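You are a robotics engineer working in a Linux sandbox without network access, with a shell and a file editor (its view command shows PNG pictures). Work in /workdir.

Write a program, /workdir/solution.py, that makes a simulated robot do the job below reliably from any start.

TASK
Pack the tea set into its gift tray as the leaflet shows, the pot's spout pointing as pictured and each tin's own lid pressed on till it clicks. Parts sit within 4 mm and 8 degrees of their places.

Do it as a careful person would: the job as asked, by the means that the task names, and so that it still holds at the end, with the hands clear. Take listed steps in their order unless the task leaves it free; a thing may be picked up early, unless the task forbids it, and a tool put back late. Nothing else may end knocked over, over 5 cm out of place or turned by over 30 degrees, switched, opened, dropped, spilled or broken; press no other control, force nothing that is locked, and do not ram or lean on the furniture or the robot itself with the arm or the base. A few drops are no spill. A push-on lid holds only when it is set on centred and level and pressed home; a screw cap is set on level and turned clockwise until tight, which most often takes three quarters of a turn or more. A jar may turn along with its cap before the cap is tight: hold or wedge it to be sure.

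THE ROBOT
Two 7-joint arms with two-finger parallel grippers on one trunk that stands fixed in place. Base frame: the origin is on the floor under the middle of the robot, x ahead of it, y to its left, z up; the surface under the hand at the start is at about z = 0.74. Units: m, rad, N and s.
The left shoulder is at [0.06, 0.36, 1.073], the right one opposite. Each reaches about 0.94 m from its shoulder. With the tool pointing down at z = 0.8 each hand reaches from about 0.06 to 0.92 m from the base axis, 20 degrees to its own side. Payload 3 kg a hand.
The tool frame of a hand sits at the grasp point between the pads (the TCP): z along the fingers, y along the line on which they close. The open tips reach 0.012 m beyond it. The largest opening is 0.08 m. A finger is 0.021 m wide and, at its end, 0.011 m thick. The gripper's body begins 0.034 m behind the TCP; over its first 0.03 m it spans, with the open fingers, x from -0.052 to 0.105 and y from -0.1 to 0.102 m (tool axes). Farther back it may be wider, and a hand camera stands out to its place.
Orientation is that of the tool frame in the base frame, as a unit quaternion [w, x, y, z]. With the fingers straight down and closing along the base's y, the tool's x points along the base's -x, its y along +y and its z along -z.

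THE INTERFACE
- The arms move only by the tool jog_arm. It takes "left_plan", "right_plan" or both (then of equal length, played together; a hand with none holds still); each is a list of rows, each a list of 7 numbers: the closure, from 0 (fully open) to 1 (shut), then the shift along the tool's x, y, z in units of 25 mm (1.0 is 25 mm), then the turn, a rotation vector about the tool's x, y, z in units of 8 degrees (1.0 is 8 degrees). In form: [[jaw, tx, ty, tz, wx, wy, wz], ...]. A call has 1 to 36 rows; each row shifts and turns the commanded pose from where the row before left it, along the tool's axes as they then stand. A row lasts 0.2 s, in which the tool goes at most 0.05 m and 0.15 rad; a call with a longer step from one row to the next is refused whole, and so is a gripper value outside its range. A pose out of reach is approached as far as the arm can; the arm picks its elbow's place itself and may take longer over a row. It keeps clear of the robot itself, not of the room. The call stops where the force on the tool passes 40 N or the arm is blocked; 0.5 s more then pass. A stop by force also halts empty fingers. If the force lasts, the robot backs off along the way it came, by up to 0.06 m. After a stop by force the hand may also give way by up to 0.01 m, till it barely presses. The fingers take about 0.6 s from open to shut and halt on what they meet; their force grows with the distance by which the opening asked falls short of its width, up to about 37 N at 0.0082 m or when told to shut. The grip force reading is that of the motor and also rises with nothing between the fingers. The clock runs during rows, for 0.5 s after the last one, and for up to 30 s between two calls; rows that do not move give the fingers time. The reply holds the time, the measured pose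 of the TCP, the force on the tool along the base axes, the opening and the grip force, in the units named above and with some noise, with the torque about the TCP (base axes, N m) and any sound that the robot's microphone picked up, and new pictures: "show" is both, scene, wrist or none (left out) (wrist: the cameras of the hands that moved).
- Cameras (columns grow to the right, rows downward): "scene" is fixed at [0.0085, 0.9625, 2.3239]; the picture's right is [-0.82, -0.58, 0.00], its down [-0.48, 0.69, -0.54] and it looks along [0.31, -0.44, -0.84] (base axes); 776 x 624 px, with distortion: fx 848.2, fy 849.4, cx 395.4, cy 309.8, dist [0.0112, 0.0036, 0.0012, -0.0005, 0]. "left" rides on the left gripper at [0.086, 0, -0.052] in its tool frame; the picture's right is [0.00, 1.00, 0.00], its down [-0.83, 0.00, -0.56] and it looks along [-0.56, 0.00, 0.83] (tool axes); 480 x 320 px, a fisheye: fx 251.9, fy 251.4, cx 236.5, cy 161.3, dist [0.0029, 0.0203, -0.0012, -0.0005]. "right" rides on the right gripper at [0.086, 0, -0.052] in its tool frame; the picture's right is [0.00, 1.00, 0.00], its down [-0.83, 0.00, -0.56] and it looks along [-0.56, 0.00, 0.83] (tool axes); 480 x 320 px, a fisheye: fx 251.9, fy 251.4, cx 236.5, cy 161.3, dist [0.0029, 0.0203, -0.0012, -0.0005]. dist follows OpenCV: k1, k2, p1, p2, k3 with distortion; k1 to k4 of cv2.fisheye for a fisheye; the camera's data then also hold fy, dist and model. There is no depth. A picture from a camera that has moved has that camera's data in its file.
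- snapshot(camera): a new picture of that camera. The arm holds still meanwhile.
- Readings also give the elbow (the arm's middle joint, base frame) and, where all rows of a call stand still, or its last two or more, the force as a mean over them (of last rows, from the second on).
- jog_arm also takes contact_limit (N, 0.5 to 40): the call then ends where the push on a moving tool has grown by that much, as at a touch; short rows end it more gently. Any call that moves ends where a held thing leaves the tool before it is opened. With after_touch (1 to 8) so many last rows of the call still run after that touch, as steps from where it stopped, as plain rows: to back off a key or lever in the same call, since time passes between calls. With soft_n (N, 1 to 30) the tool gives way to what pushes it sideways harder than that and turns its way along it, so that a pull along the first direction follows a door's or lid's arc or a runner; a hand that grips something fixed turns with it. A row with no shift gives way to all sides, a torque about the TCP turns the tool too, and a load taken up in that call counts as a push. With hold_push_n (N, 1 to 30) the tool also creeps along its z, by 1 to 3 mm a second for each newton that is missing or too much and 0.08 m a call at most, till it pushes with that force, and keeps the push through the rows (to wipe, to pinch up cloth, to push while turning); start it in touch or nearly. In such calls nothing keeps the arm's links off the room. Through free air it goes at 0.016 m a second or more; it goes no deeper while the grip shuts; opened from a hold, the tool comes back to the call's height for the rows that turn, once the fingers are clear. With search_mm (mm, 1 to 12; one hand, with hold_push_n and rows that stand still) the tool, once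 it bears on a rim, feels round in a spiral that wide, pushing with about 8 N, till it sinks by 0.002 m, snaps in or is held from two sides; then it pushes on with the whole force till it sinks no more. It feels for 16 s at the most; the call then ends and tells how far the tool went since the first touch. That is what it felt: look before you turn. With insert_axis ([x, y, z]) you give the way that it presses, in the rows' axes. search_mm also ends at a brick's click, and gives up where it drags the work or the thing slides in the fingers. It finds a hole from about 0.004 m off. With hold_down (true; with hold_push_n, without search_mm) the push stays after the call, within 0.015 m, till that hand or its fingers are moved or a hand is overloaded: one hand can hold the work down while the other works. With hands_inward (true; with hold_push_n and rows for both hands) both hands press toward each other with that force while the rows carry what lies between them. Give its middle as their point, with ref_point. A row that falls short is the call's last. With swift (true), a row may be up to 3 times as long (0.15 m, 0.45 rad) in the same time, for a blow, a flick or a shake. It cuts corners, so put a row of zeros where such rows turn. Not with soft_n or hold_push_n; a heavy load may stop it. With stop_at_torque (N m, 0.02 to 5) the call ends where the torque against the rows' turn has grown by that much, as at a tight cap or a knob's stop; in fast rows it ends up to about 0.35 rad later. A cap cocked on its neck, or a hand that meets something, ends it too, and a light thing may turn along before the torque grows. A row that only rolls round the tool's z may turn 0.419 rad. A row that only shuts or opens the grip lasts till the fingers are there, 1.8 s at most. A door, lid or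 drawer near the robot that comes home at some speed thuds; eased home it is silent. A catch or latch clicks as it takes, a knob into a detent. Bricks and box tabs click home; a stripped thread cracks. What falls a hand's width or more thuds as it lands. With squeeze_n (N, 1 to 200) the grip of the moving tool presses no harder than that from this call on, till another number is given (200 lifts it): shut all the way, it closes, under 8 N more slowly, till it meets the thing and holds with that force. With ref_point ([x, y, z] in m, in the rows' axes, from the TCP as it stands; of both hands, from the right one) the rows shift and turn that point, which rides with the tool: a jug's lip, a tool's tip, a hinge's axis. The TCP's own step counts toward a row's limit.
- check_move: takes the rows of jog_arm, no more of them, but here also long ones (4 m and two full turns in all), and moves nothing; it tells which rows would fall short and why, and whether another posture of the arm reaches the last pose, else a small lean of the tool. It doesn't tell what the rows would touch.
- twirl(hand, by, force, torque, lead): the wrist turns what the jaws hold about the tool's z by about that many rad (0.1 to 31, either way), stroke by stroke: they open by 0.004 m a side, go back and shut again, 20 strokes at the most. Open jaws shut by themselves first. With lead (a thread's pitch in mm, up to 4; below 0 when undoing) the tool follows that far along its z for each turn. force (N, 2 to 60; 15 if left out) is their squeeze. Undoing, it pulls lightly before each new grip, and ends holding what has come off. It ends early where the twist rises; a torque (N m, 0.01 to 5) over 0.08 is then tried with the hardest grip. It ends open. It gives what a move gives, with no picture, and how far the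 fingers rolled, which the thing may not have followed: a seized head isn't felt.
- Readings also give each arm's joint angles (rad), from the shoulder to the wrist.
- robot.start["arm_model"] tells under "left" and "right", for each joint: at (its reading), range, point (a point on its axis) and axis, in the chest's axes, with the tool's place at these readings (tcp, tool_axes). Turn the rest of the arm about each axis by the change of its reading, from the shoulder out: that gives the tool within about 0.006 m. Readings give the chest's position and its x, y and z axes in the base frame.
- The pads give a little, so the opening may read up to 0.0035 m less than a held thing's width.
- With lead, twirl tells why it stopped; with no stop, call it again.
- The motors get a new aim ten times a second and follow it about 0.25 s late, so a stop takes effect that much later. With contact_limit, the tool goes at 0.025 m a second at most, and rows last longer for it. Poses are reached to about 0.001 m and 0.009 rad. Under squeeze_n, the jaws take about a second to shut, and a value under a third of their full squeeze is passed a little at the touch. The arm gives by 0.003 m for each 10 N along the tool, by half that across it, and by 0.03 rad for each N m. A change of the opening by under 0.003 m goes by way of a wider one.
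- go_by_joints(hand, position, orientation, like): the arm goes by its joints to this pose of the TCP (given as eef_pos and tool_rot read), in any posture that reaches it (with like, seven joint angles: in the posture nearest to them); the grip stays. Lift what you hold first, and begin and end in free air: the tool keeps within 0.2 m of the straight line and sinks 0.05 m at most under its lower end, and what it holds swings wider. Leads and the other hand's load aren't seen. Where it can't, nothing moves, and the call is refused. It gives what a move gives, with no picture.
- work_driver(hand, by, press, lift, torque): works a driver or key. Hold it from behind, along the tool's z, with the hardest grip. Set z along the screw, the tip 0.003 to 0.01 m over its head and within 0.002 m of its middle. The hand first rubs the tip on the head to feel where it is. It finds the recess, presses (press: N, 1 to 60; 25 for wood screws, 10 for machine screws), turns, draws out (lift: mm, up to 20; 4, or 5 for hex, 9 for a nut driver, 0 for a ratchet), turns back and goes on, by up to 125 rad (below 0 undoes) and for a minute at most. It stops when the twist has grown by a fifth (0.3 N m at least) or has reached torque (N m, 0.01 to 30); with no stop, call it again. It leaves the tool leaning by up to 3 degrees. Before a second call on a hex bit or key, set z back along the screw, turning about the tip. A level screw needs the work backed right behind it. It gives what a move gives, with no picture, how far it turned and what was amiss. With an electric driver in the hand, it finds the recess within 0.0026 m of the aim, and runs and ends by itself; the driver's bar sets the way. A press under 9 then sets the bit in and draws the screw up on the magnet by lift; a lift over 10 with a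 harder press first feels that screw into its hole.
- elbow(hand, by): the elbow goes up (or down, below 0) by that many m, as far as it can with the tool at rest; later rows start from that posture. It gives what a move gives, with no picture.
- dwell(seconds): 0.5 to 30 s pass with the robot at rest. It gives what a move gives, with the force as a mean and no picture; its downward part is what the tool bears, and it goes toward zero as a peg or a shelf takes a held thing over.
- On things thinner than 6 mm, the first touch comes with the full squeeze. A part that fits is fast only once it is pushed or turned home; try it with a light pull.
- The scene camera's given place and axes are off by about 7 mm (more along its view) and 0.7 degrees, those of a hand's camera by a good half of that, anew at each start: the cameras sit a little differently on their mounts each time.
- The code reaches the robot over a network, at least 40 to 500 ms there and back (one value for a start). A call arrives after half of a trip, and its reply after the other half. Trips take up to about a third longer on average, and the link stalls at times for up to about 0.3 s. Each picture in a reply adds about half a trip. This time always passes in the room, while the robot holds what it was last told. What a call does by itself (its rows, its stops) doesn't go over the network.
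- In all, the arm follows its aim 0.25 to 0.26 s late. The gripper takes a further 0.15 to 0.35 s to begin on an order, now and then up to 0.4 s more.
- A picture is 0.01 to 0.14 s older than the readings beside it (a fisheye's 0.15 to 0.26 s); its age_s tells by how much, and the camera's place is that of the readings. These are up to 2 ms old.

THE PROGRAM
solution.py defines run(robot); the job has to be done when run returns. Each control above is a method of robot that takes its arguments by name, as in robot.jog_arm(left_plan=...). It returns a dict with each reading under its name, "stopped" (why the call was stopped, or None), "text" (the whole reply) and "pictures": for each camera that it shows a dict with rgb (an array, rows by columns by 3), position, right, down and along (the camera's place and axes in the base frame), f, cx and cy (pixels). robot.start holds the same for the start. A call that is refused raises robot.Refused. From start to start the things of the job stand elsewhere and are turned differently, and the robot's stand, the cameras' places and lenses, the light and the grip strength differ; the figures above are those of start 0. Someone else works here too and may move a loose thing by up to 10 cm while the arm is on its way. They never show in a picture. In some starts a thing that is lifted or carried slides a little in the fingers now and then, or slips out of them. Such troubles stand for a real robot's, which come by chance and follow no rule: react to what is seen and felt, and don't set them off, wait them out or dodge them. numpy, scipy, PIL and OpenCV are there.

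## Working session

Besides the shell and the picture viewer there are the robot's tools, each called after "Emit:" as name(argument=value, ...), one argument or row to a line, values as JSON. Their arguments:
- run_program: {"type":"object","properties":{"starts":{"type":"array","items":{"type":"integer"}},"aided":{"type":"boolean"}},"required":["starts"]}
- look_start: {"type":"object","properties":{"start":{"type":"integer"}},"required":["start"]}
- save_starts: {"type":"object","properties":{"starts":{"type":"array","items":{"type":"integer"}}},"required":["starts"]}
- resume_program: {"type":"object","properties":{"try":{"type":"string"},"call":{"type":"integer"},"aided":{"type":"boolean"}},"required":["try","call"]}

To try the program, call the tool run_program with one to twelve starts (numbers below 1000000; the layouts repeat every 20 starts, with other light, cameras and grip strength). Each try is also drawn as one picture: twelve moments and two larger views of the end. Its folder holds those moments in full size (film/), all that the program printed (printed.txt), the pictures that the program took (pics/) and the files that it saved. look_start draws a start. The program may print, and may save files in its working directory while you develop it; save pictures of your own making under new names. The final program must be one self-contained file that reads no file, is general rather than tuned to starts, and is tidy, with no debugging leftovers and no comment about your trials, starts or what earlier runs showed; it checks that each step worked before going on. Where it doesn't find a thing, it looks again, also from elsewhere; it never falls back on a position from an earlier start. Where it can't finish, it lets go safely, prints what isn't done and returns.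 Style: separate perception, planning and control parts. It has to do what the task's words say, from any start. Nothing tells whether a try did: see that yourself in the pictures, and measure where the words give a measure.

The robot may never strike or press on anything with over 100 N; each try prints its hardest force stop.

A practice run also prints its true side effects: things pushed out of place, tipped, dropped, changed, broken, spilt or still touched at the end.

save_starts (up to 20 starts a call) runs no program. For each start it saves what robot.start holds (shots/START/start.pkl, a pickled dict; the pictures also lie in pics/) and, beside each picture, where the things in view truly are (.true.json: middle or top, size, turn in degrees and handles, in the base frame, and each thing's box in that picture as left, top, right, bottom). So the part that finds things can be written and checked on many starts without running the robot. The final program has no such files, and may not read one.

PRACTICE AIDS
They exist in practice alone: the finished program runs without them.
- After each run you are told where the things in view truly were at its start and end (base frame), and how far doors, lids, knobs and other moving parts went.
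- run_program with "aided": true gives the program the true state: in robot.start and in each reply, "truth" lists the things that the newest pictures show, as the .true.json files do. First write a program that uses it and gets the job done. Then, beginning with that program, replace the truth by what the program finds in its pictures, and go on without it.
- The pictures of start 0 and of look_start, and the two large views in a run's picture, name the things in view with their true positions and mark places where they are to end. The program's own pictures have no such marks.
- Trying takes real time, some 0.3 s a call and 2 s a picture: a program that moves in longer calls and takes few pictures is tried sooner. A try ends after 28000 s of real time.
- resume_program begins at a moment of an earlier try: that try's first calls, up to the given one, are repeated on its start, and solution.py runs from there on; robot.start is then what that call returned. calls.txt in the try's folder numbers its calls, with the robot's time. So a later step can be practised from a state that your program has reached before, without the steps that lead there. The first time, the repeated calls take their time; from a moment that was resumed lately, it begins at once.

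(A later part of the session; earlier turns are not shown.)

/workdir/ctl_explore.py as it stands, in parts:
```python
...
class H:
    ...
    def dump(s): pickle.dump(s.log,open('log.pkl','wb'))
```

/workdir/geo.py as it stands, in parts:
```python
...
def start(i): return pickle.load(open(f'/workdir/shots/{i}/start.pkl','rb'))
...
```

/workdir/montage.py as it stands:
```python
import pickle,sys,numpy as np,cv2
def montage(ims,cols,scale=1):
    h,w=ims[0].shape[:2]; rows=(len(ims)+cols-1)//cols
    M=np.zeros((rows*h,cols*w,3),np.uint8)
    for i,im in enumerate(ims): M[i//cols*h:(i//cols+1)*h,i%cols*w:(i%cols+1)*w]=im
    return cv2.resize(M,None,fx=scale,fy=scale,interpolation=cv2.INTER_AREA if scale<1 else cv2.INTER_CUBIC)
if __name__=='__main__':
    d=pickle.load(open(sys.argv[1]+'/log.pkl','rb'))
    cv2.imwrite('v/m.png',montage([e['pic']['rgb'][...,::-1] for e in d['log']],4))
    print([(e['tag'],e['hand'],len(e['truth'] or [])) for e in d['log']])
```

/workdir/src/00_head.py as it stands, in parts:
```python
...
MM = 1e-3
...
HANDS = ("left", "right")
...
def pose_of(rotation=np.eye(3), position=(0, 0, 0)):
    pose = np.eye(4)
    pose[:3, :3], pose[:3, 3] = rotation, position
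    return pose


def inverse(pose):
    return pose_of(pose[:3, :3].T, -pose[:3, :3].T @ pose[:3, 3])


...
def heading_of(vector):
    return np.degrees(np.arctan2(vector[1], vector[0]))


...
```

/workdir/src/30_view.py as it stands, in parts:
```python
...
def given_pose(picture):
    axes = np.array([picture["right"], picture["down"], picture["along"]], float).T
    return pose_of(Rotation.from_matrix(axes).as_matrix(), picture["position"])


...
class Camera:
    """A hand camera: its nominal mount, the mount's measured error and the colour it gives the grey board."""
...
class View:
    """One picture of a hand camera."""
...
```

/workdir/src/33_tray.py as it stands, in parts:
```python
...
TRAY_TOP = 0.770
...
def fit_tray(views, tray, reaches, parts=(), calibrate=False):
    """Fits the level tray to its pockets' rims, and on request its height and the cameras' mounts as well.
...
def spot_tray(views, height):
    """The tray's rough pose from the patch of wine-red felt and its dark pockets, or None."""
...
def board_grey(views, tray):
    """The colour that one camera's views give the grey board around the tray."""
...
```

View /workdir/v/m.png

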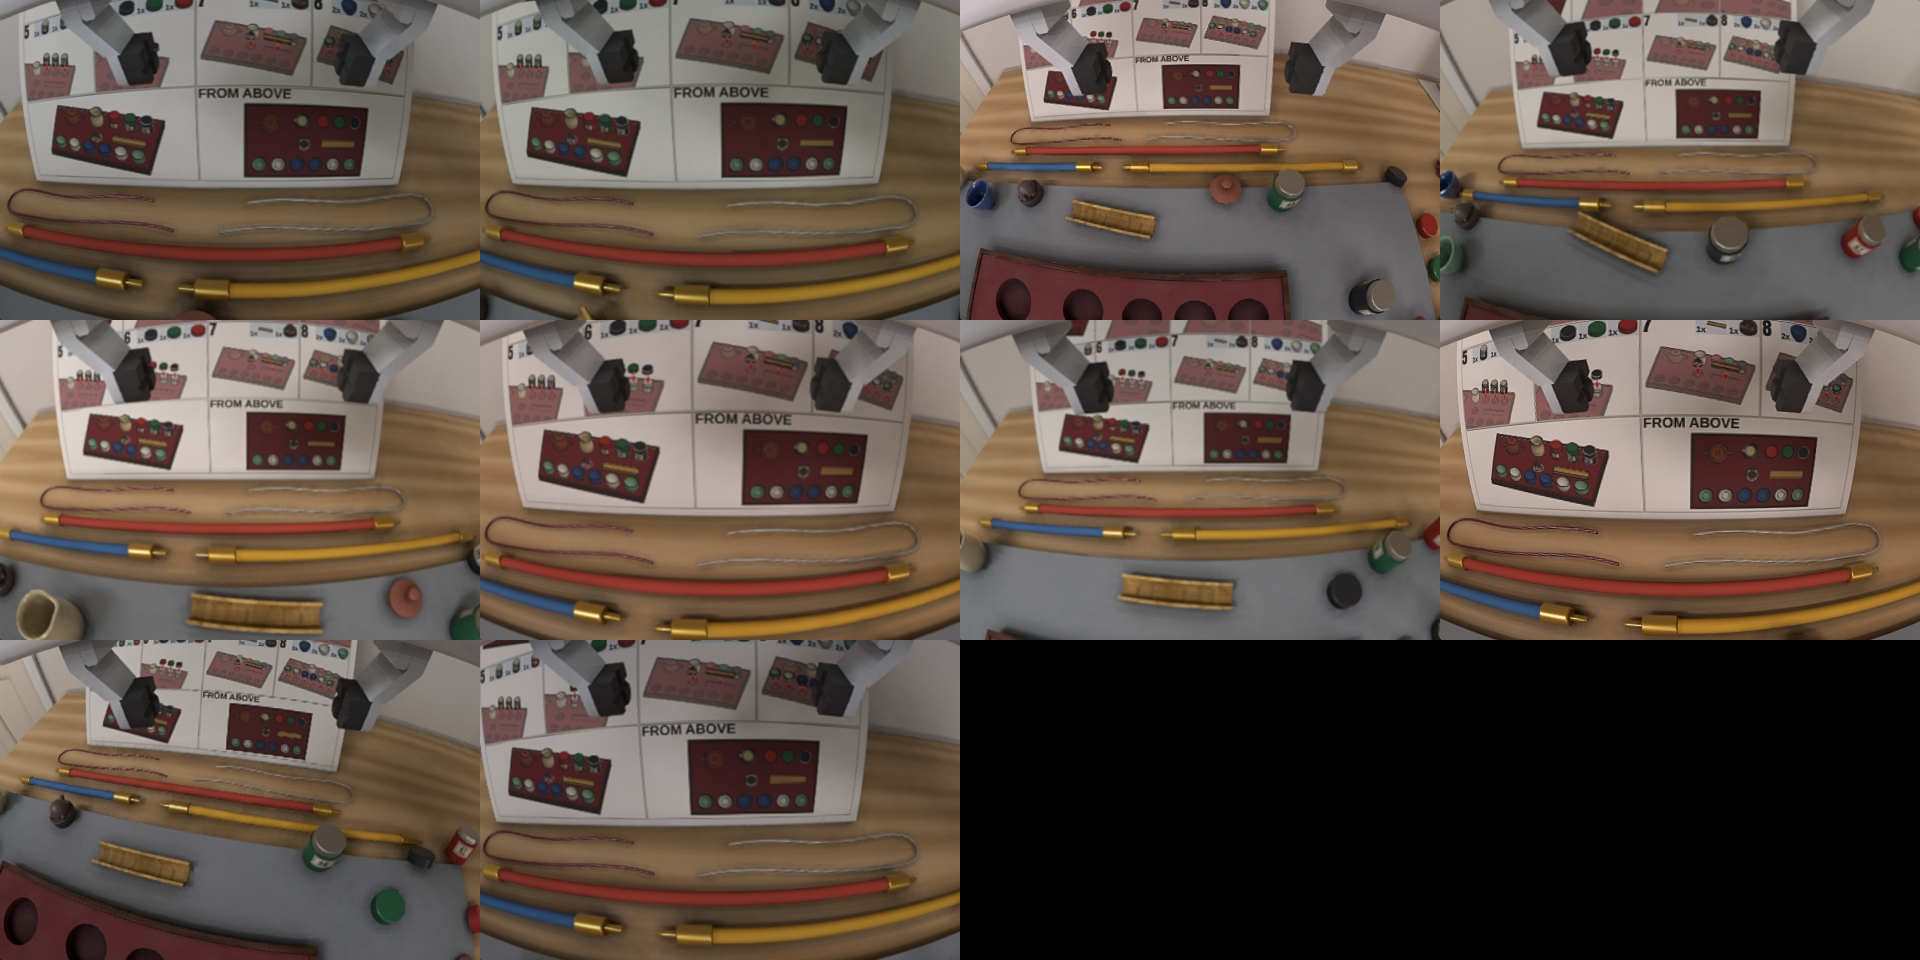

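Emit:
run_program(
  starts=[12,13,14,15,16,17,18,19,20,21],
  aided=true,
)

```text
start 12: the program ran to its end; ended at 91 s after 53 calls; force stops 0; side effects: none; picture: runs/008_start12/film.png
truly, at the start (base frame, m): green tasting cup middle [0.385, 0.373, 0.769], turned -62.0 degrees; white tasting cup middle [0.27, 0.425, 0.769], turned 141.0 degrees; blue tasting cup middle [0.467, 0.336, 0.769], turned -106.0 degrees; blue tasting cup middle [0.64, 0.474, 0.757], turned 128.0 degrees; white tasting cup middle [0.556, 0.368, 0.769], turned 27.0 degrees; green tasting cup middle [0.421, 0.453, 0.769], turned 150.0 degrees; small clay pot middle [0.304, -0.222, 0.774], turned 168.0 degrees; small clay pot lid middle [0.573, 0.001, 0.764], turned -113.0 degrees; cream sharing jug middle [0.549, 0.507, 0.778], turned 143.0 degrees; small red tin middle [0.613, -0.061, 0.774], turned 97.0 degrees; small green tin middle [0.443, -0.127, 0.774], turned -8.0 degrees; small black tin middle [0.655, -0.352, 0.759], turned 96.0 degrees; bamboo leaf scoop middle [0.56, 0.105, 0.759], turned -90.0 degrees; clay tortoise middle [0.603, 0.289, 0.768], turned 85.0 degrees; red tin lid middle [0.432, -0.212, 0.759], turned -88.0 degrees; green tin lid middle [0.494, -0.222, 0.759], turned 143.0 degrees
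truly, at the end (base frame, m): green tasting cup middle [0.385, 0.373, 0.769], turned -62.0 degrees; white tasting cup middle [0.27, 0.425, 0.769], turned 141.0 degrees; blue tasting cup middle [0.467, 0.336, 0.769], turned -106.0 degrees; blue tasting cup middle [0.64, 0.474, 0.757], turned 128.0 degrees; white tasting cup middle [0.556, 0.368, 0.769], turned 27.0 degrees; green tasting cup middle [0.421, 0.453, 0.769], turned 150.0 degrees; small clay pot middle [0.304, -0.222, 0.774], turned 168.0 degrees; small clay pot lid middle [0.573, 0.001, 0.764], turned -113.0 degrees; cream sharing jug middle [0.549, 0.507, 0.778], turned 143.0 degrees; small red tin middle [0.613, -0.061, 0.774], turned 97.0 degrees; small green tin middle [0.443, -0.127, 0.774], turned -8.0 degrees; small black tin middle [0.655, -0.352, 0.759], turned 96.0 degrees; bamboo leaf scoop middle [0.56, 0.105, 0.759], turned -90.0 degrees; clay tortoise middle [0.603, 0.289, 0.768], turned 85.0 degrees; red tin lid middle [0.432, -0.212, 0.759], turned -88.0 degrees; green tin lid middle [0.494, -0.222, 0.759], turned 143.0 degrees
[0.396 0.104 0.77 ] -89.7 0.49

start 13: the program ran to its end; ended at 120 s after 61 calls; force stops 0; side effects: none; picture: runs/008_start13/film.png
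truly, at the start (base frame, m): green tasting cup middle [0.447, 0.441, 0.769], turned 22.0 degrees; white tasting cup middle [0.358, 0.601, 0.769], turned -4.0 degrees; blue tasting cup middle [0.708, 0.568, 0.757], turned -113.0 degrees; blue tasting cup middle [0.525, 0.572, 0.769], turned -21.0 degrees; white tasting cup middle [0.431, 0.587, 0.769], turned -62.0 degrees; green tasting cup middle [0.599, 0.493, 0.769], turned 76.0 degrees; small clay pot middle [0.446, -0.034, 0.774], turned -178.0 degrees; small clay pot lid middle [0.686, 0.23, 0.754], turned 92.0 degrees; cream sharing jug middle [0.614, 0.605, 0.778], turned -75.0 degrees; small red tin middle [0.599, 0.09, 0.774], turned 177.0 degrees; small green tin middle [0.698, -0.191, 0.759], turned -165.0 degrees; small black tin middle [0.64, -0.196, 0.774], turned -165.0 degrees; bamboo leaf scoop middle [0.595, 0.233, 0.759], turned 92.0 degrees; clay tortoise middle [0.61, 0.385, 0.768], turned -76.0 degrees; red tin lid middle [0.509, -0.166, 0.759], turned -134.0 degrees; green tin lid middle [0.416, -0.213, 0.755], turned -143.0 degrees
truly, at the end (base frame, m): green tasting cup middle [0.447, 0.441, 0.769], turned 22.0 degrees; white tasting cup middle [0.358, 0.601, 0.769], turned -4.0 degrees; blue tasting cup middle [0.708, 0.568, 0.757], turned -113.0 degrees; blue tasting cup middle [0.525, 0.572, 0.769], turned -21.0 degrees; white tasting cup middle [0.431, 0.587, 0.769], turned -62.0 degrees; green tasting cup middle [0.599, 0.493, 0.769], turned 76.0 degrees; small clay pot middle [0.446, -0.034, 0.774], turned -178.0 degrees; small clay pot lid middle [0.686, 0.23, 0.754], turned 92.0 degrees; cream sharing jug middle [0.614, 0.605, 0.778], turned -75.0 degrees; small red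 tin middle [0.599, 0.09, 0.774], turned 177.0 degrees; small green tin middle [0.698, -0.191, 0.759], turned -165.0 degrees; small black tin middle [0.64, -0.196, 0.774], turned -165.0 degrees; bamboo leaf scoop middle [0.595, 0.233, 0.759], turned 92.0 degrees; clay tortoise middle [0.61, 0.385, 0.768], turned -76.0 degrees; red tin lid middle [0.509, -0.166, 0.759], turned -134.0 degrees; green tin lid middle [0.416, -0.213, 0.755], turned -143.0 degrees
[0.446 0.201 0.77 ] -89.9 0.53
leaflet the right hand fell short of its aim [0.76 0.16 0.9 ] [-1.]

start 14: the program ran to its end; ended at 112 s after 61 calls; force stops 0; side effects: none; picture: runs/008_start14/film.png
truly, at the start (base frame, m): green tasting cup middle [0.408, 0.406, 0.769], turned -175.0 degrees; white tasting cup middle [0.763, 0.386, 0.758], turned 151.0 degrees; blue tasting cup middle [0.593, 0.367, 0.769], turned 171.0 degrees; blue tasting cup middle [0.501, 0.347, 0.769], turned 82.0 degrees; white tasting cup middle [0.409, 0.298, 0.769], turned 35.0 degrees; green tasting cup middle [0.674, 0.348, 0.769], turned 22.0 degrees; small clay pot middle [0.415, -0.235, 0.774], turned -65.0 degrees; small clay pot lid middle [0.468, -0.369, 0.757], turned 146.0 degrees; cream sharing jug middle [0.738, 0.436, 0.766], turned -89.0 degrees; small red tin middle [0.573, -0.262, 0.774], turned -94.0 degrees; small green tin middle [0.685, -0.264, 0.774], turned -111.0 degrees; small black tin middle [0.396, -0.334, 0.774], turned 132.0 degrees; bamboo leaf scoop middle [0.66, 0.055, 0.759], turned -90.0 degrees; clay tortoise middle [0.699, 0.194, 0.768], turned -74.0 degrees; red tin lid middle [0.574, -0.197, 0.759], turned -105.0 degrees; green tin lid middle [0.599, -0.364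, 0.755], turned 141.0 degrees
truly, at the end (base frame, m): white tasting cup middle [0.763, 0.386, 0.758], turned 151.0 degrees; blue tasting cup middle [0.593, 0.367, 0.769], turned 171.0 degrees; blue tasting cup middle [0.501, 0.347, 0.769], turned 82.0 degrees; green tasting cup middle [0.674, 0.348, 0.769], turned 22.0 degrees; small clay pot middle [0.415, -0.235, 0.774], turned -65.0 degrees; small clay pot lid middle [0.468, -0.369, 0.757], turned 146.0 degrees; cream sharing jug middle [0.738, 0.436, 0.766], turned -89.0 degrees; small red tin middle [0.573, -0.262, 0.774], turned -94.0 degrees; small green tin middle [0.685, -0.264, 0.774], turned -111.0 degrees; small black tin middle [0.396, -0.334, 0.774], turned 132.0 degrees; bamboo leaf scoop middle [0.66, 0.055, 0.759], turned -90.0 degrees; clay tortoise middle [0.699, 0.194, 0.768], turned -74.0 degrees; red tin lid middle [0.574, -0.197, 0.759], turned -105.0 degrees; green tin lid middle [0.599, -0.364, 0.755], turned 141.0 degrees; black tin lid middle [0.723, -0.33, 0.755], turned -18.0 degrees; blue napkin middle [0.482, -0.567, 0.754]
[0.497 0.051 0.77 ] -89.9 0.63

start 15: the program ran to its end; ended at 90 s after 53 calls; force stops 0; side effects: none; picture: runs/008_start15/film.png
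truly, at the start (base frame, m): green tasting cup middle [0.717, 0.424, 0.769], turned -139.0 degrees; white tasting cup middle [0.437, 0.407, 0.769], turned 40.0 degrees; blue tasting cup middle [0.629, 0.333, 0.769], turned -90.0 degrees; blue tasting cup middle [0.587, 0.451, 0.769], turned -49.0 degrees; white tasting cup middle [0.435, 0.32, 0.769], turned -145.0 degrees; green tasting cup middle [0.539, 0.339, 0.769], turned 43.0 degrees; small clay pot middle [0.426, -0.319, 0.774], turned 113.0 degrees; small clay pot lid middle [0.513, -0.214, 0.764], turned -108.0 degrees; cream sharing jug middle [0.707, 0.192, 0.778], turned -178.0 degrees; small red tin middle [0.533, -0.35, 0.774], turned -99.0 degrees; small green tin middle [0.884, -0.418, 0.759], turned -41.0 degrees; small black tin middle [0.61, -0.173, 0.774], turned 23.0 degrees; bamboo leaf scoop middle [0.749, 0.039, 0.759], turned -89.0 degrees; clay tortoise middle [0.706, 0.296, 0.768], turned -149.0 degrees; red tin lid middle [0.446, -0.186, 0.759], turned 2.0 degrees; green tin lid middle [0.594, -0.386, 0.747], turned -163.0 degrees
truly, at the end (base frame, m): green tasting cup middle [0.717, 0.424, 0.769], turned -139.0 degrees; white tasting cup middle [0.437, 0.407, 0.769], turned 40.0 degrees; blue tasting cup middle [0.629, 0.333, 0.769], turned -90.0 degrees; blue tasting cup middle [0.587, 0.451, 0.769], turned -49.0 degrees; white tasting cup middle [0.435, 0.32, 0.769], turned -145.0 degrees; green tasting cup middle [0.539, 0.339, 0.769], turned 43.0 degrees; small clay pot middle [0.426, -0.319, 0.774], turned 113.0 degrees; small clay pot lid middle [0.513, -0.214, 0.764], turned -108.0 degrees; cream sharing jug middle [0.707, 0.192, 0.778], turned -178.0 degrees; small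 red tin middle [0.533, -0.35, 0.774], turned -99.0 degrees; small green tin middle [0.884, -0.418, 0.759], turned -41.0 degrees; small black tin middle [0.61, -0.173, 0.774], turned 23.0 degrees; bamboo leaf scoop middle [0.749, 0.039, 0.759], turned -89.0 degrees; clay tortoise middle [0.706, 0.296, 0.768], turned -149.0 degrees; red tin lid middle [0.446, -0.186, 0.759], turned 2.0 degrees; green tin lid middle [0.594, -0.386, 0.747], turned -163.0 degrees
[0.541 0.055 0.77 ] -89.9 0.77
close the right hand fell short of its aim [ 0.89 -0.42  0.86] [-1.]
close the right hand fell short of its aim [ 0.89 -0.42  0.86] [-1.]
leaflet the right hand fell short of its aim [0.85 0.02 0.9 ] [-1.]

start 16: the program ran to its end; ended at 99 s after 57 calls; force stops 0; side effects: none; picture: runs/008_start16/film.png
truly, at the start (base frame, m): green tasting cup middle [0.576, 0.271, 0.769], turned 12.0 degrees; white tasting cup middle [0.389, 0.456, 0.769], turned 149.0 degrees; blue tasting cup middle [0.283, 0.347, 0.769], turned 123.0 degrees; blue tasting cup middle [0.645, 0.409, 0.757], turned 61.0 degrees; white tasting cup middle [0.412, 0.346, 0.769], turned -34.0 degrees; green tasting cup middle [0.464, 0.443, 0.769], turned -1.0 degrees; small clay pot middle [0.516, -0.374, 0.767], turned 11.0 degrees; small clay pot lid middle [0.587, -0.082, 0.764], turned -71.0 degrees; cream sharing jug middle [0.612, 0.189, 0.778], turned 179.0 degrees; small red tin middle [0.369, -0.266, 0.774], turned 143.0 degrees; small green tin middle [0.669, -0.336, 0.759], turned -99.0 degrees; small black tin middle [0.345, -0.187, 0.774], turned 66.0 degrees; bamboo leaf scoop middle [0.564, 0.025, 0.759], turned 95.0 degrees; clay tortoise middle [0.545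, 0.139, 0.768], turned 153.0 degrees; red tin lid middle [0.591, -0.144, 0.759], turned -74.0 degrees; green tin lid middle [0.268, -0.189, 0.759], turned 173.0 degrees
truly, at the end (base frame, m): green tasting cup middle [0.576, 0.271, 0.769], turned 12.0 degrees; white tasting cup middle [0.389, 0.456, 0.769], turned 149.0 degrees; blue tasting cup middle [0.283, 0.347, 0.769], turned 123.0 degrees; blue tasting cup middle [0.645, 0.409, 0.757], turned 61.0 degrees; white tasting cup middle [0.412, 0.346, 0.769], turned -34.0 degrees; green tasting cup middle [0.464, 0.443, 0.769], turned -1.0 degrees; small clay pot middle [0.516, -0.374, 0.767], turned 11.0 degrees; small clay pot lid middle [0.587, -0.082, 0.764], turned -71.0 degrees; cream sharing jug middle [0.612, 0.189, 0.778], turned 179.0 degrees; small red tin middle [0.369, -0.266, 0.774], turned 143.0 degrees; small green tin middle [0.669, -0.336, 0.759], turned -99.0 degrees; small black tin middle [0.345, -0.187, 0.774], turned 66.0 degrees; bamboo leaf scoop middle [0.564, 0.025, 0.759], turned 95.0 degrees; clay tortoise middle [0.545, 0.139, 0.768], turned 153.0 degrees; red tin lid middle [0.591, -0.144, 0.759], turned -74.0 degrees; green tin lid middle [0.268, -0.189, 0.759], turned 173.0 degrees
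[0.399 0.055 0.77 ] -90.0 0.35

start 17: the program ran to its end; ended at 100 s after 57 calls; force stops 0; side effects: none; picture: runs/008_start17/film.png
truly, at the start (base frame, m): green tasting cup middle [0.497, 0.533, 0.769], turned -90.0 degrees; white tasting cup middle [0.391, 0.621, 0.769], turned -68.0 degrees; blue tasting cup middle [0.615, 0.49, 0.769], turned 70.0 degrees; blue tasting cup middle [0.508, 0.617, 0.769], turned -116.0 degrees; white tasting cup middle [0.405, 0.507, 0.769], turned -144.0 degrees; green tasting cup middle [0.579, 0.615, 0.769], turned -90.0 degrees; small clay pot middle [0.391, -0.102, 0.774], turned -60.0 degrees; small clay pot lid middle [0.622, -0.17, 0.755], turned -9.0 degrees; cream sharing jug middle [0.637, 0.587, 0.778], turned -91.0 degrees; small red tin middle [0.685, -0.198, 0.759], turned -2.0 degrees; small green tin middle [0.495, -0.011, 0.774], turned -179.0 degrees; small black tin middle [0.425, 0.019, 0.774], turned -11.0 degrees; bamboo leaf scoop middle [0.656, 0.291, 0.759], turned 65.0 degrees; clay tortoise middle [0.664, 0.655, 0.768], turned 0.0 degrees; red tin lid middle [0.49, -0.144, 0.759], turned -95.0 degrees; green tin lid middle [0.708, -0.096, 0.759], turned -107.0 degrees
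truly, at the end (base frame, m): green tasting cup middle [0.497, 0.533, 0.769], turned -90.0 degrees; white tasting cup middle [0.391, 0.621, 0.769], turned -68.0 degrees; blue tasting cup middle [0.615, 0.49, 0.769], turned 70.0 degrees; blue tasting cup middle [0.508, 0.617, 0.769], turned -116.0 degrees; white tasting cup middle [0.405, 0.507, 0.769], turned -144.0 degrees; green tasting cup middle [0.579, 0.615, 0.769], turned -90.0 degrees; small clay pot middle [0.391, -0.102, 0.774], turned -60.0 degrees; small clay pot lid middle [0.622, -0.17, 0.755], turned -9.0 degrees; cream sharing jug middle [0.637, 0.587, 0.778], turned -91.0 degrees; small red tin middle [0.685, -0.198, 0.759], turned -2.0 degrees; small green tin middle [0.495, -0.011, 0.774], turned -179.0 degrees; small black tin middle [0.425, 0.019, 0.774], turned -11.0 degrees; bamboo leaf scoop middle [0.656, 0.291, 0.759], turned 65.0 degrees; clay tortoise middle [0.664, 0.655, 0.768], turned 0.0 degrees; red tin lid middle [0.49, -0.144, 0.759], turned -95.0 degrees; green tin lid middle [0.708, -0.096, 0.759], turned -107.0 degrees
[0.493 0.253 0.77 ] -89.9 0.57
leaflet the right hand fell short of its aim [0.68 0.21 0.98] [-1.]
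leaflet the right hand fell short of its aim [0.81 0.21 0.9 ] [-1.]
leaflet the right hand fell short of its aim [0.68 0.21 0.98] [-1.]

start 18: the program ran to its end; ended at 106 s after 53 calls; force stops 0; side effects: none; picture: runs/008_start18/film.png
truly, at the start (base frame, m): green tasting cup middle [0.587, 0.499, 0.769], turned 129.0 degrees; white tasting cup middle [0.305, 0.555, 0.769], turned -134.0 degrees; blue tasting cup middle [0.455, 0.468, 0.769], turned 158.0 degrees; blue tasting cup middle [0.599, 0.409, 0.769], turned 93.0 degrees; white tasting cup middle [0.315, 0.483, 0.769], turned -90.0 degrees; green tasting cup middle [0.658, 0.572, 0.757], turned -11.0 degrees; small clay pot middle [0.354, -0.061, 0.774], turned -15.0 degrees; small clay pot lid middle [0.611, -0.028, 0.764], turned 76.0 degrees; cream sharing jug middle [0.523, 0.567, 0.778], turned 180.0 degrees; small red tin middle [0.49, -0.069, 0.774], turned -64.0 degrees; small green tin middle [0.579, 0.106, 0.774], turned -81.0 degrees; small black tin middle [0.582, 0.036, 0.774], turned 177.0 degrees; bamboo leaf scoop middle [0.571, 0.231, 0.759], turned -96.0 degrees; clay tortoise middle [0.631, 0.215, 0.762], turned -2.0 degrees; red tin lid middle [0.298, -0.166, 0.759], turned 156.0 degrees; green tin lid middle [0.477, -0.2, 0.759], turned -6.0 degrees
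truly, at the end (base frame, m): green tasting cup middle [0.587, 0.499, 0.769], turned 129.0 degrees; white tasting cup middle [0.305, 0.555, 0.769], turned -134.0 degrees; blue tasting cup middle [0.455, 0.468, 0.769], turned 158.0 degrees; blue tasting cup middle [0.599, 0.409, 0.769], turned 93.0 degrees; white tasting cup middle [0.315, 0.483, 0.769], turned -90.0 degrees; green tasting cup middle [0.658, 0.572, 0.757], turned -11.0 degrees; small clay pot middle [0.354, -0.061, 0.774], turned -15.0 degrees; small clay pot lid middle [0.611, -0.028, 0.764], turned 76.0 degrees; cream sharing jug middle [0.523, 0.567, 0.778], turned 180.0 degrees; small red tin middle [0.49, -0.069, 0.774], turned -64.0 degrees; small green tin middle [0.579, 0.106, 0.774], turned -81.0 degrees; small black tin middle [0.582, 0.036, 0.774], turned 177.0 degrees; bamboo leaf scoop middle [0.571, 0.231, 0.759], turned -96.0 degrees; clay tortoise middle [0.631, 0.215, 0.762], turned -2.0 degrees; red tin lid middle [0.298, -0.166, 0.759], turned 156.0 degrees; green tin lid middle [0.477, -0.2, 0.759], turned -6.0 degrees
[0.396 0.202 0.77 ] -90.0 0.41

start 19: the program ran to its end; ended at 105 s after 57 calls; force stops 0; side effects: none; picture: runs/008_start19/film.png
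truly, at the start (base frame, m): green tasting cup middle [0.571, 0.515, 0.769], turned -44.0 degrees; white tasting cup middle [0.376, 0.639, 0.769], turned -54.0 degrees; blue tasting cup middle [0.681, 0.537, 0.769], turned 162.0 degrees; blue tasting cup middle [0.489, 0.644, 0.769], turned -156.0 degrees; white tasting cup middle [0.384, 0.506, 0.769], turned -54.0 degrees; green tasting cup middle [0.625, 0.636, 0.769], turned 66.0 degrees; small clay pot middle [0.387, -0.098, 0.774], turned 35.0 degrees; small clay pot lid middle [0.653, -0.104, 0.764], turned -68.0 degrees; cream sharing jug middle [0.701, 0.613, 0.778], turned -144.0 degrees; small red tin middle [0.757, -0.116, 0.759], turned -65.0 degrees; small green tin middle [0.685, -0.211, 0.759], turned -7.0 degrees; small black tin middle [0.628, -0.022, 0.774], turned -135.0 degrees; bamboo leaf scoop middle [0.686, 0.235, 0.759], turned 81.0 degrees; clay tortoise middle [0.645, 0.339, 0.768], turned 24.0 degrees; red tin lid middle [0.421, -0.012, 0.759], turned 81.0 degrees; green tin lid middle [0.48, -0.077, 0.759], turned -167.0 degrees
truly, at the end (base frame, m): green tasting cup middle [0.571, 0.515, 0.769], turned -44.0 degrees; white tasting cup middle [0.376, 0.639, 0.769], turned -54.0 degrees; blue tasting cup middle [0.681, 0.537, 0.769], turned 162.0 degrees; blue tasting cup middle [0.489, 0.644, 0.769], turned -156.0 degrees; white tasting cup middle [0.384, 0.506, 0.769], turned -54.0 degrees; green tasting cup middle [0.625, 0.636, 0.769], turned 66.0 degrees; small clay pot middle [0.387, -0.098, 0.774], turned 35.0 degrees; small clay pot lid middle [0.653, -0.104, 0.764], turned -68.0 degrees; cream sharing jug middle [0.701, 0.613, 0.778], turned -144.0 degrees; small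 red tin middle [0.757, -0.116, 0.759], turned -65.0 degrees; small green tin middle [0.685, -0.211, 0.759], turned -7.0 degrees; small black tin middle [0.628, -0.022, 0.774], turned -135.0 degrees; bamboo leaf scoop middle [0.686, 0.235, 0.759], turned 81.0 degrees; clay tortoise middle [0.645, 0.339, 0.768], turned 24.0 degrees; red tin lid middle [0.421, -0.012, 0.759], turned 81.0 degrees; green tin lid middle [0.48, -0.077, 0.759], turned -167.0 degrees
[0.492 0.257 0.77 ] -89.4 0.43
leaflet the right hand fell short of its aim [0.68 0.22 0.98] [-1.]
leaflet the right hand fell short of its aim [0.81 0.22 0.9 ] [-1.]
leaflet the right hand fell short of its aim [0.68 0.22 0.98] [-1.]

start 20: the program ran to its end; ended at 118 s after 53 calls; force stops 0; side effects: none; picture: runs/008_start20/film.png
truly, at the start (base frame, m): green tasting cup middle [0.704, 0.416, 0.769], turned -173.0 degrees; white tasting cup middle [0.407, 0.551, 0.769], turned -54.0 degrees; blue tasting cup middle [0.661, 0.514, 0.769], turned -26.0 degrees; blue tasting cup middle [0.502, 0.552, 0.769], turned 169.0 degrees; white tasting cup middle [0.446, 0.452, 0.769], turned 158.0 degrees; green tasting cup middle [0.529, 0.406, 0.769], turned 156.0 degrees; small clay pot middle [0.396, -0.211, 0.774], turned 50.0 degrees; small clay pot lid middle [0.709, 0.204, 0.764], turned -5.0 degrees; cream sharing jug middle [0.749, 0.534, 0.766], turned -127.0 degrees; small red tin middle [0.753, -0.211, 0.759], turned 91.0 degrees; small green tin middle [0.694, -0.114, 0.774], turned 150.0 degrees; small black tin middle [0.543, -0.283, 0.762], turned -68.0 degrees; bamboo leaf scoop middle [0.688, 0.111, 0.759], turned -91.0 degrees; clay tortoise middle [0.516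, 0.484, 0.768], turned 176.0 degrees; red tin lid middle [0.675, -0.036, 0.759], turned -147.0 degrees; green tin lid middle [0.64, -0.194, 0.759], turned 29.0 degrees
truly, at the end (base frame, m): green tasting cup middle [0.704, 0.416, 0.769], turned -173.0 degrees; white tasting cup middle [0.407, 0.551, 0.769], turned -54.0 degrees; blue tasting cup middle [0.661, 0.514, 0.769], turned -26.0 degrees; blue tasting cup middle [0.502, 0.552, 0.769], turned 169.0 degrees; white tasting cup middle [0.446, 0.452, 0.769], turned 158.0 degrees; green tasting cup middle [0.529, 0.406, 0.769], turned 156.0 degrees; small clay pot middle [0.396, -0.211, 0.774], turned 50.0 degrees; small clay pot lid middle [0.709, 0.204, 0.764], turned -5.0 degrees; cream sharing jug middle [0.749, 0.534, 0.766], turned -127.0 degrees; small red tin middle [0.753, -0.211, 0.759], turned 91.0 degrees; small green tin middle [0.694, -0.114, 0.774], turned 150.0 degrees; small black tin middle [0.543, -0.283, 0.762], turned -68.0 degrees; bamboo leaf scoop middle [0.688, 0.111, 0.759], turned -91.0 degrees; clay tortoise middle [0.516, 0.484, 0.768], turned 176.0 degrees; red tin lid middle [0.675, -0.036, 0.759], turned -147.0 degrees; green tin lid middle [0.64, -0.194, 0.759], turned 29.0 degrees
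[0.496 0.149 0.77 ] -90.0 0.74
leaflet the right hand fell short of its aim [0.81 0.11 0.9 ] [-1.]

start 21: the program ran to its end; ended at 104 s after 61 calls; force stops 0; side effects: none; picture: runs/008_start21/film.png
truly, at the start (base frame, m): green tasting cup middle [0.508, 0.236, 0.769], turned 104.0 degrees; white tasting cup middle [0.414, 0.351, 0.769], turned -170.0 degrees; blue tasting cup middle [0.663, 0.094, 0.769], turned -136.0 degrees; blue tasting cup middle [0.735, 0.411, 0.758], turned -86.0 degrees; white tasting cup middle [0.391, 0.254, 0.769], turned -80.0 degrees; green tasting cup middle [0.578, 0.257, 0.769], turned -88.0 degrees; small clay pot middle [0.421, -0.264, 0.774], turned 160.0 degrees; small clay pot lid middle [0.709, -0.136, 0.764], turned -78.0 degrees; cream sharing jug middle [0.653, 0.254, 0.778], turned 81.0 degrees; small red tin middle [0.568, -0.284, 0.774], turned -105.0 degrees; small green tin middle [0.691, -0.254, 0.774], turned -11.0 degrees; small black tin middle [0.687, -0.429, 0.767], turned -95.0 degrees; bamboo leaf scoop middle [0.696, -0.039, 0.759], turned -117.0 degrees; clay tortoise middle [0.7, 0.329, 0.768], turned -111.0 degrees; red tin lid middle [0.663, -0.359, 0.759], turned 146.0 degrees; green tin lid middle [0.543, -0.42, 0.753], turned 130.0 degrees
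truly, at the end (base frame, m): green tasting cup middle [0.508, 0.236, 0.769], turned 104.0 degrees; blue tasting cup middle [0.663, 0.094, 0.769], turned -136.0 degrees; blue tasting cup middle [0.735, 0.411, 0.758], turned -86.0 degrees; white tasting cup middle [0.391, 0.254, 0.769], turned -80.0 degrees; green tasting cup middle [0.578, 0.257, 0.769], turned -88.0 degrees; small clay pot middle [0.421, -0.264, 0.774], turned 160.0 degrees; small clay pot lid middle [0.709, -0.136, 0.764], turned -78.0 degrees; cream sharing jug middle [0.653, 0.254, 0.778], turned 81.0 degrees; small red tin middle [0.568, -0.284, 0.774], turned -105.0 degrees; small green tin middle [0.691, -0.254, 0.774], turned -11.0 degrees; small black tin middle [0.687, -0.429, 0.767], turned -95.0 degrees; bamboo leaf scoop middle [0.696, -0.039, 0.759], turned -117.0 degrees; clay tortoise middle [0.7, 0.329, 0.768], turned -111.0 degrees; red tin lid middle [0.663, -0.359, 0.759], turned 146.0 degrees; green tin lid middle [0.543, -0.42, 0.753], turned 130.0 degrees; black tin lid middle [0.464, -0.393, 0.759], turned -85.0 degrees
[ 0.499 -0.003  0.77 ] -90.0 0.36
```

```bash
cd /workdir
python - <<'E'
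import pickle,cv2,numpy as np,glob
from montage import montage
ims=[]
for s in range(2,22):
    d=pickle.load(open(glob.glob(f'runs/00[78]_start{s}')[0]+'/log.pkl','rb'))
    L=[e for e in d['log'] if e['tag']=='leaflet']
    im=L[1]['pic']['rgb'][::-1,::-1]
    f=cv2.GaussianBlur(im.astype(np.float32),(0,0),1)
    m=((f[...,0]>1.5*f[...,1])&(f[...,0]<110)&(f[...,2]>0.85*f[...,1])).astype(np.uint8)
    m=cv2.morphologyEx(m,cv2.MORPH_OPEN,np.ones((7,7)))
    m=cv2.morphologyEx(m,cv2.MORPH_CLOSE,np.ones((15,15)))
    n,l,st,c=cv2.connectedComponentsWithStats(m)
    k=[i for i in range(1,n) if st[i,4]>1200 and c[i,1]<190]
    if not k: ims.append(np.zeros((280,440,3),np.uint8)); continue
    i=max(k,key=lambda i:c[i,0]); x,y,w,h,_=st[i]
    cr=cv2.resize(im[max(y-4,0):y+h+4,max(x-4,0):x+w+4],(440,280),interpolation=cv2.INTER_CUBIC)
    cr=np.clip(cr*2.2,0,255).astype(np.uint8)[...,::-1].copy(); cv2.putText(cr,str(s),(5,270),0,.7,(255,255,255),2); ims.append(cr)
cv2.imwrite('v/m.png',montage(ims,4))
E
```

```text
(no output)
```

View /workdir/v/m.png

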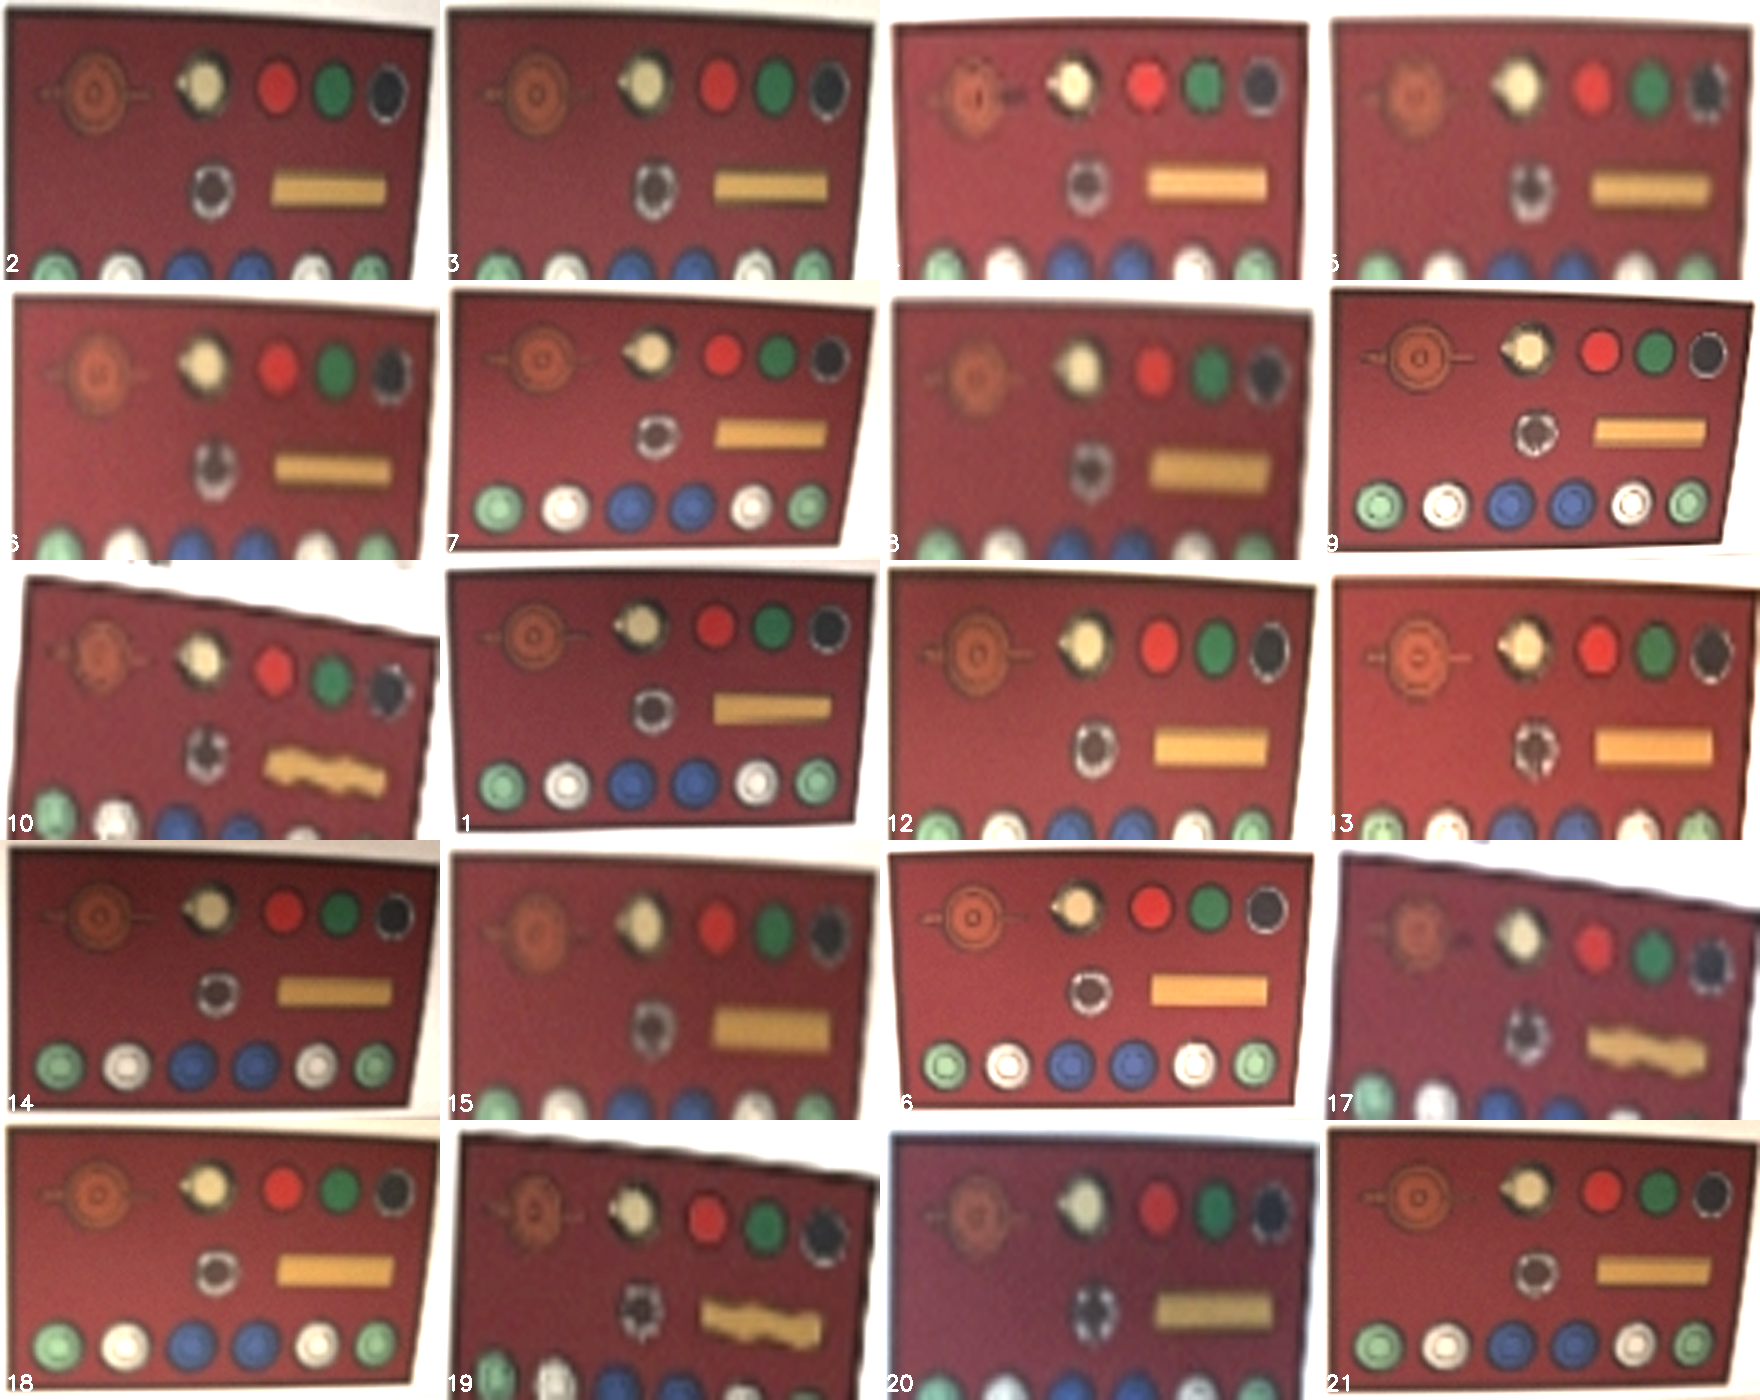

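```bash
cd /workdir; cat > lib.py <<'E'
"""dev: loads src/*.py into one namespace"""
import glob,sys
_src=''
for _f in sorted(glob.glob('/workdir/src/*.py')):
    exec(compile(open(_f).read(),_f,'exec'),globals())
E
cat > dev.py <<'E'
from lib import *
import pickle,glob,time,os
from montage import montage
MOUNT=None
def rawlog(s): return pickle.load(open(glob.glob(f'/workdir/runs/00[678]_start{s}')[0]+'/log.pkl','rb'))
def cameras_of(start):
    cams={}
    for h in HANDS:
        w,x,y,z=start[h+'_tool_rot']; P=pose_of(Rotation.from_quat([x,y,z,w]).as_matrix(),start[h+'_eef_pos'])
        cams[h]=Camera(inverse(P)@given_pose(start['pictures'][h]))
    return cams
def load(s,fresh=False):
    d=rawlog(s); cams=cameras_of(d['start']); f=f'/workdir/cache/cal{s}.pkl'
    def mk(es):
        V=[]
        for e in es:
            v=View(e['pic'],cams[e['hand']],e['width']); v.tag=e['tag']; v.hand=e['hand']; V.append(v)
        return V
    if fresh or not os.path.exists(f):
        V=mk([e for e in d['log'] if e['tag'] in('first','cal')])
        F=[v for v in V if v.tag=='first']
        tray=spot_tray(F,TRAY_TOP); tray,q0=fit_tray(F,tray,(10,6,4,3))
        tray,q=fit_tray(V,tray,(12,9,6,4,3,2,2,1.5),calibrate=True)
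        for h in HANDS: cams[h].grey=board_grey([v for v in V if v.hand==h],tray)
        pickle.dump((tray,q,{h:(c.error,c.grey) for h,c in cams.items()}),open(f,'wb'))
    tray,q,c=pickle.load(open(f,'rb'))
    for h in HANDS: cams[h].error,cams[h].grey=c[h]
    V=mk(d['log'])
    T={}
    for e in d['log']:
        for t in e['truth'] or []: T[(t['name'],round(t['centre'][0],2),round(t['centre'][1],2))]=t
    return V,cams,tray,q,list(T.values()),d
def save(n,rgb): cv2.imwrite(f'/workdir/v/{n}.png',np.ascontiguousarray(np.clip(rgb,0,255).astype(np.uint8)[...,::-1]))
if __name__=='__main__':
    for s in map(int,sys.argv[1:]):
        t=time.time(); V,cams,tray,q,T,d=load(s,True)
        print(s,tray[:3,3].round(4),round(heading_of(tray[:3,0]),2),'q %.2f'%q,*[(h[0],(c.error[:3,3]/MM).round(1).tolist(),np.degrees(Rotation.from_matrix(c.error[:3,:3]).as_rotvec()).round(2).tolist(),c.grey.round().tolist()) for h,c in cams.items()],len(T),'%.1fs'%(time.time()-t))
E
mkdir -p cache; export OMP_NUM_THREADS=1 OPENBLAS_NUM_THREADS=1; (python dev.py $(seq 0 10) > /tmp/a.txt &  python dev.py $(seq 11 21) > /tmp/b.txt; wait); cat /tmp/a.txt /tmp/b.txt
```

```text
0 [0.4947 0.1554 0.7709] -89.72 q 0.90 ('l', [0.6, -0.1, -0.3], [-0.32, 0.16, -0.21], [88.0, 93.0, 98.0]) ('r', [1.9, 2.0, 3.8], [-0.37, 0.15, -0.8], [85.0, 89.0, 95.0]) 16 6.2s
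1 [0.4944 0.0052 0.7705] -89.81 q 0.94 ('l', [0.3, 1.0, 3.4], [-0.36, -0.05, -0.38], [98.0, 96.0, 88.0]) ('r', [-0.7, -2.5, 2.8], [0.05, 0.13, -0.69], [102.0, 97.0, 89.0]) 16 5.6s
2 [0.3951 0.2048 0.7714] -89.95 q 0.91 ('l', [-2.7, 4.1, 6.0], [-0.14, 0.46, 0.3], [90.0, 91.0, 94.0]) ('r', [1.9, -0.0, 0.7], [-0.13, 0.06, -0.45], [71.0, 73.0, 75.0]) 16 5.4s
3 [0.3942 0.0561 0.7717] -89.92 q 0.75 ('l', [1.1, -0.3, 5.0], [0.16, 0.35, -0.25], [71.0, 71.0, 70.0]) ('r', [5.1, -0.1, 0.4], [0.01, -0.23, -0.36], [69.0, 72.0, 73.0]) 16 5.3s
4 [0.5445 0.2049 0.771 ] -89.73 q 0.94 ('l', [1.7, -6.9, 3.4], [0.07, 0.68, -0.4], [93.0, 94.0, 99.0]) ('r', [-0.8, 2.4, -1.9], [-0.31, -0.46, -0.28], [110.0, 108.0, 110.0]) 16 5.0s
5 [0.4457 0.2557 0.7719] -90.21 q 0.75 ('l', [3.1, 3.2, -0.5], [0.15, 0.73, 0.23], [98.0, 97.0, 93.0]) ('r', [2.9, -1.9, 5.1], [-0.06, -0.23, 0.43], [86.0, 86.0, 86.0]) 16 4.9s
6 [0.4445 0.2053 0.7719] -89.79 q 0.81 ('l', [-1.4, 5.2, -0.9], [-0.07, 0.23, -0.58], [100.0, 105.0, 108.0]) ('r', [3.5, 0.9, 3.1], [0.57, -0.32, -0.28], [90.0, 89.0, 90.0]) 16 4.5s
7 [0.4449 0.0561 0.7716] -90.05 q 0.73 ('l', [0.8, -0.0, -0.7], [0.3, 0.2, -0.28], [78.0, 77.0, 77.0]) ('r', [2.2, 4.1, 0.8], [0.17, -0.3, 0.12], [90.0, 88.0, 88.0]) 16 4.9s
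8 [0.595  0.0056 0.7709] -89.74 q 0.84 ('l', [-4.7, 0.5, 1.5], [0.08, 0.29, -0.31], [95.0, 100.0, 104.0]) ('r', [0.8, 2.7, -2.7], [0.32, -0.31, 0.0], [98.0, 98.0, 99.0]) 16 4.9s
9 [0.3953 0.0556 0.7706] -89.88 q 0.96 ('l', [-3.7, 0.9, -2.7], [0.12, -0.03, -0.17], [96.0, 87.0, 84.0]) ('r', [-0.1, 2.2, 2.0], [-0.47, 0.01, -0.07], [87.0, 82.0, 82.0]) 16 4.8s
10 [0.5451 0.205  0.7728] -90.07 q 0.70 ('l', [-0.6, 2.1, -5.1], [0.15, 0.23, 0.57], [112.0, 110.0, 111.0]) ('r', [4.1, 2.1, -3.3], [0.1, -0.47, -0.36], [80.0, 80.0, 82.0]) 16 5.4s
11 [0.3948 0.1555 0.7717] -89.8 q 0.80 ('l', [-1.7, 0.6, 7.5], [-0.01, 0.06, -0.12], [103.0, 102.0, 104.0]) ('r', [2.2, -2.2, 3.9], [0.1, -0.47, -0.34], [79.0, 78.0, 81.0]) 16 6.0s
12 [0.3952 0.1045 0.7718] -89.72 q 0.83 ('l', [-3.0, -1.1, 2.8], [0.07, 0.34, 0.08], [110.0, 105.0, 103.0]) ('r', [0.9, 0.4, -5.7], [0.16, 0.23, -0.52], [94.0, 92.0, 88.0]) 16 5.4s
13 [0.4447 0.2052 0.7716] -90.25 q 0.91 ('l', [3.7, -1.4, 2.4], [0.04, -0.02, 0.26], [120.0, 111.0, 109.0]) ('r', [1.5, 0.4, -5.0], [0.21, 0.36, 0.13], [116.0, 103.0, 98.0]) 16 5.5s
14 [0.4949 0.0551 0.7722] -90.3 q 0.80 ('l', [0.1, -1.9, 0.4], [-0.02, 0.31, 0.32], [91.0, 86.0, 84.0]) ('r', [3.4, 0.8, 10.7], [0.1, -0.53, 0.15], [78.0, 75.0, 75.0]) 17 5.6s
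15 [0.5446 0.0563 0.771 ] -89.85 q 0.74 ('l', [0.7, 3.2, -1.8], [-0.08, 0.1, -0.04], [98.0, 99.0, 101.0]) ('r', [6.2, 0.7, 4.4], [-0.36, -0.07, -0.36], [83.0, 80.0, 82.0]) 16 6.0s
16 [0.3945 0.0549 0.7725] -89.72 q 0.74 ('l', [-3.5, 0.5, -9.7], [0.32, 0.49, -0.12], [111.0, 108.0, 108.0]) ('r', [0.9, 1.4, 1.8], [0.0, -0.12, 0.34], [86.0, 79.0, 79.0]) 16 5.8s
17 [0.4945 0.2544 0.7735] -90.1 q 0.70 ('l', [-1.7, 1.0, 2.6], [-0.11, 0.51, 0.29], [97.0, 98.0, 105.0]) ('r', [-0.5, 6.6, -6.4], [0.08, -0.51, 0.29], [68.0, 70.0, 76.0]) 16 3.9s
18 [0.3946 0.2049 0.7719] -90.18 q 0.89 ('l', [1.6, 0.7, 4.2], [0.42, 0.25, 0.21], [81.0, 83.0, 82.0]) ('r', [2.0, 0.2, 4.4], [0.09, -0.54, 0.49], [84.0, 81.0, 77.0]) 16 5.7s
19 [0.4945 0.2548 0.7729] -90.09 q 0.68 ('l', [-4.9, 4.4, 6.0], [0.41, 0.48, 0.62], [94.0, 92.0, 90.0]) ('r', [-0.5, 4.2, -1.9], [-0.1, -0.27, 0.34], [71.0, 72.0, 73.0]) 16 4.6s
20 [0.4948 0.1548 0.7709] -90.09 q 0.88 ('l', [-0.6, 0.7, 1.7], [0.19, 0.76, 0.14], [79.0, 87.0, 98.0]) ('r', [3.4, -0.9, -4.1], [-0.1, -0.51, 0.31], [83.0, 94.0, 107.0]) 16 4.8s
21 [0.4944 0.0052 0.7713] -89.66 q 0.82 ('l', [3.7, -3.9, 4.3], [0.22, 0.26, -0.24], [75.0, 74.0, 71.0]) ('r', [5.3, 0.4, 0.9], [0.07, -0.38, -0.09], [77.0, 73.0, 72.0]) 17 5.3s
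```

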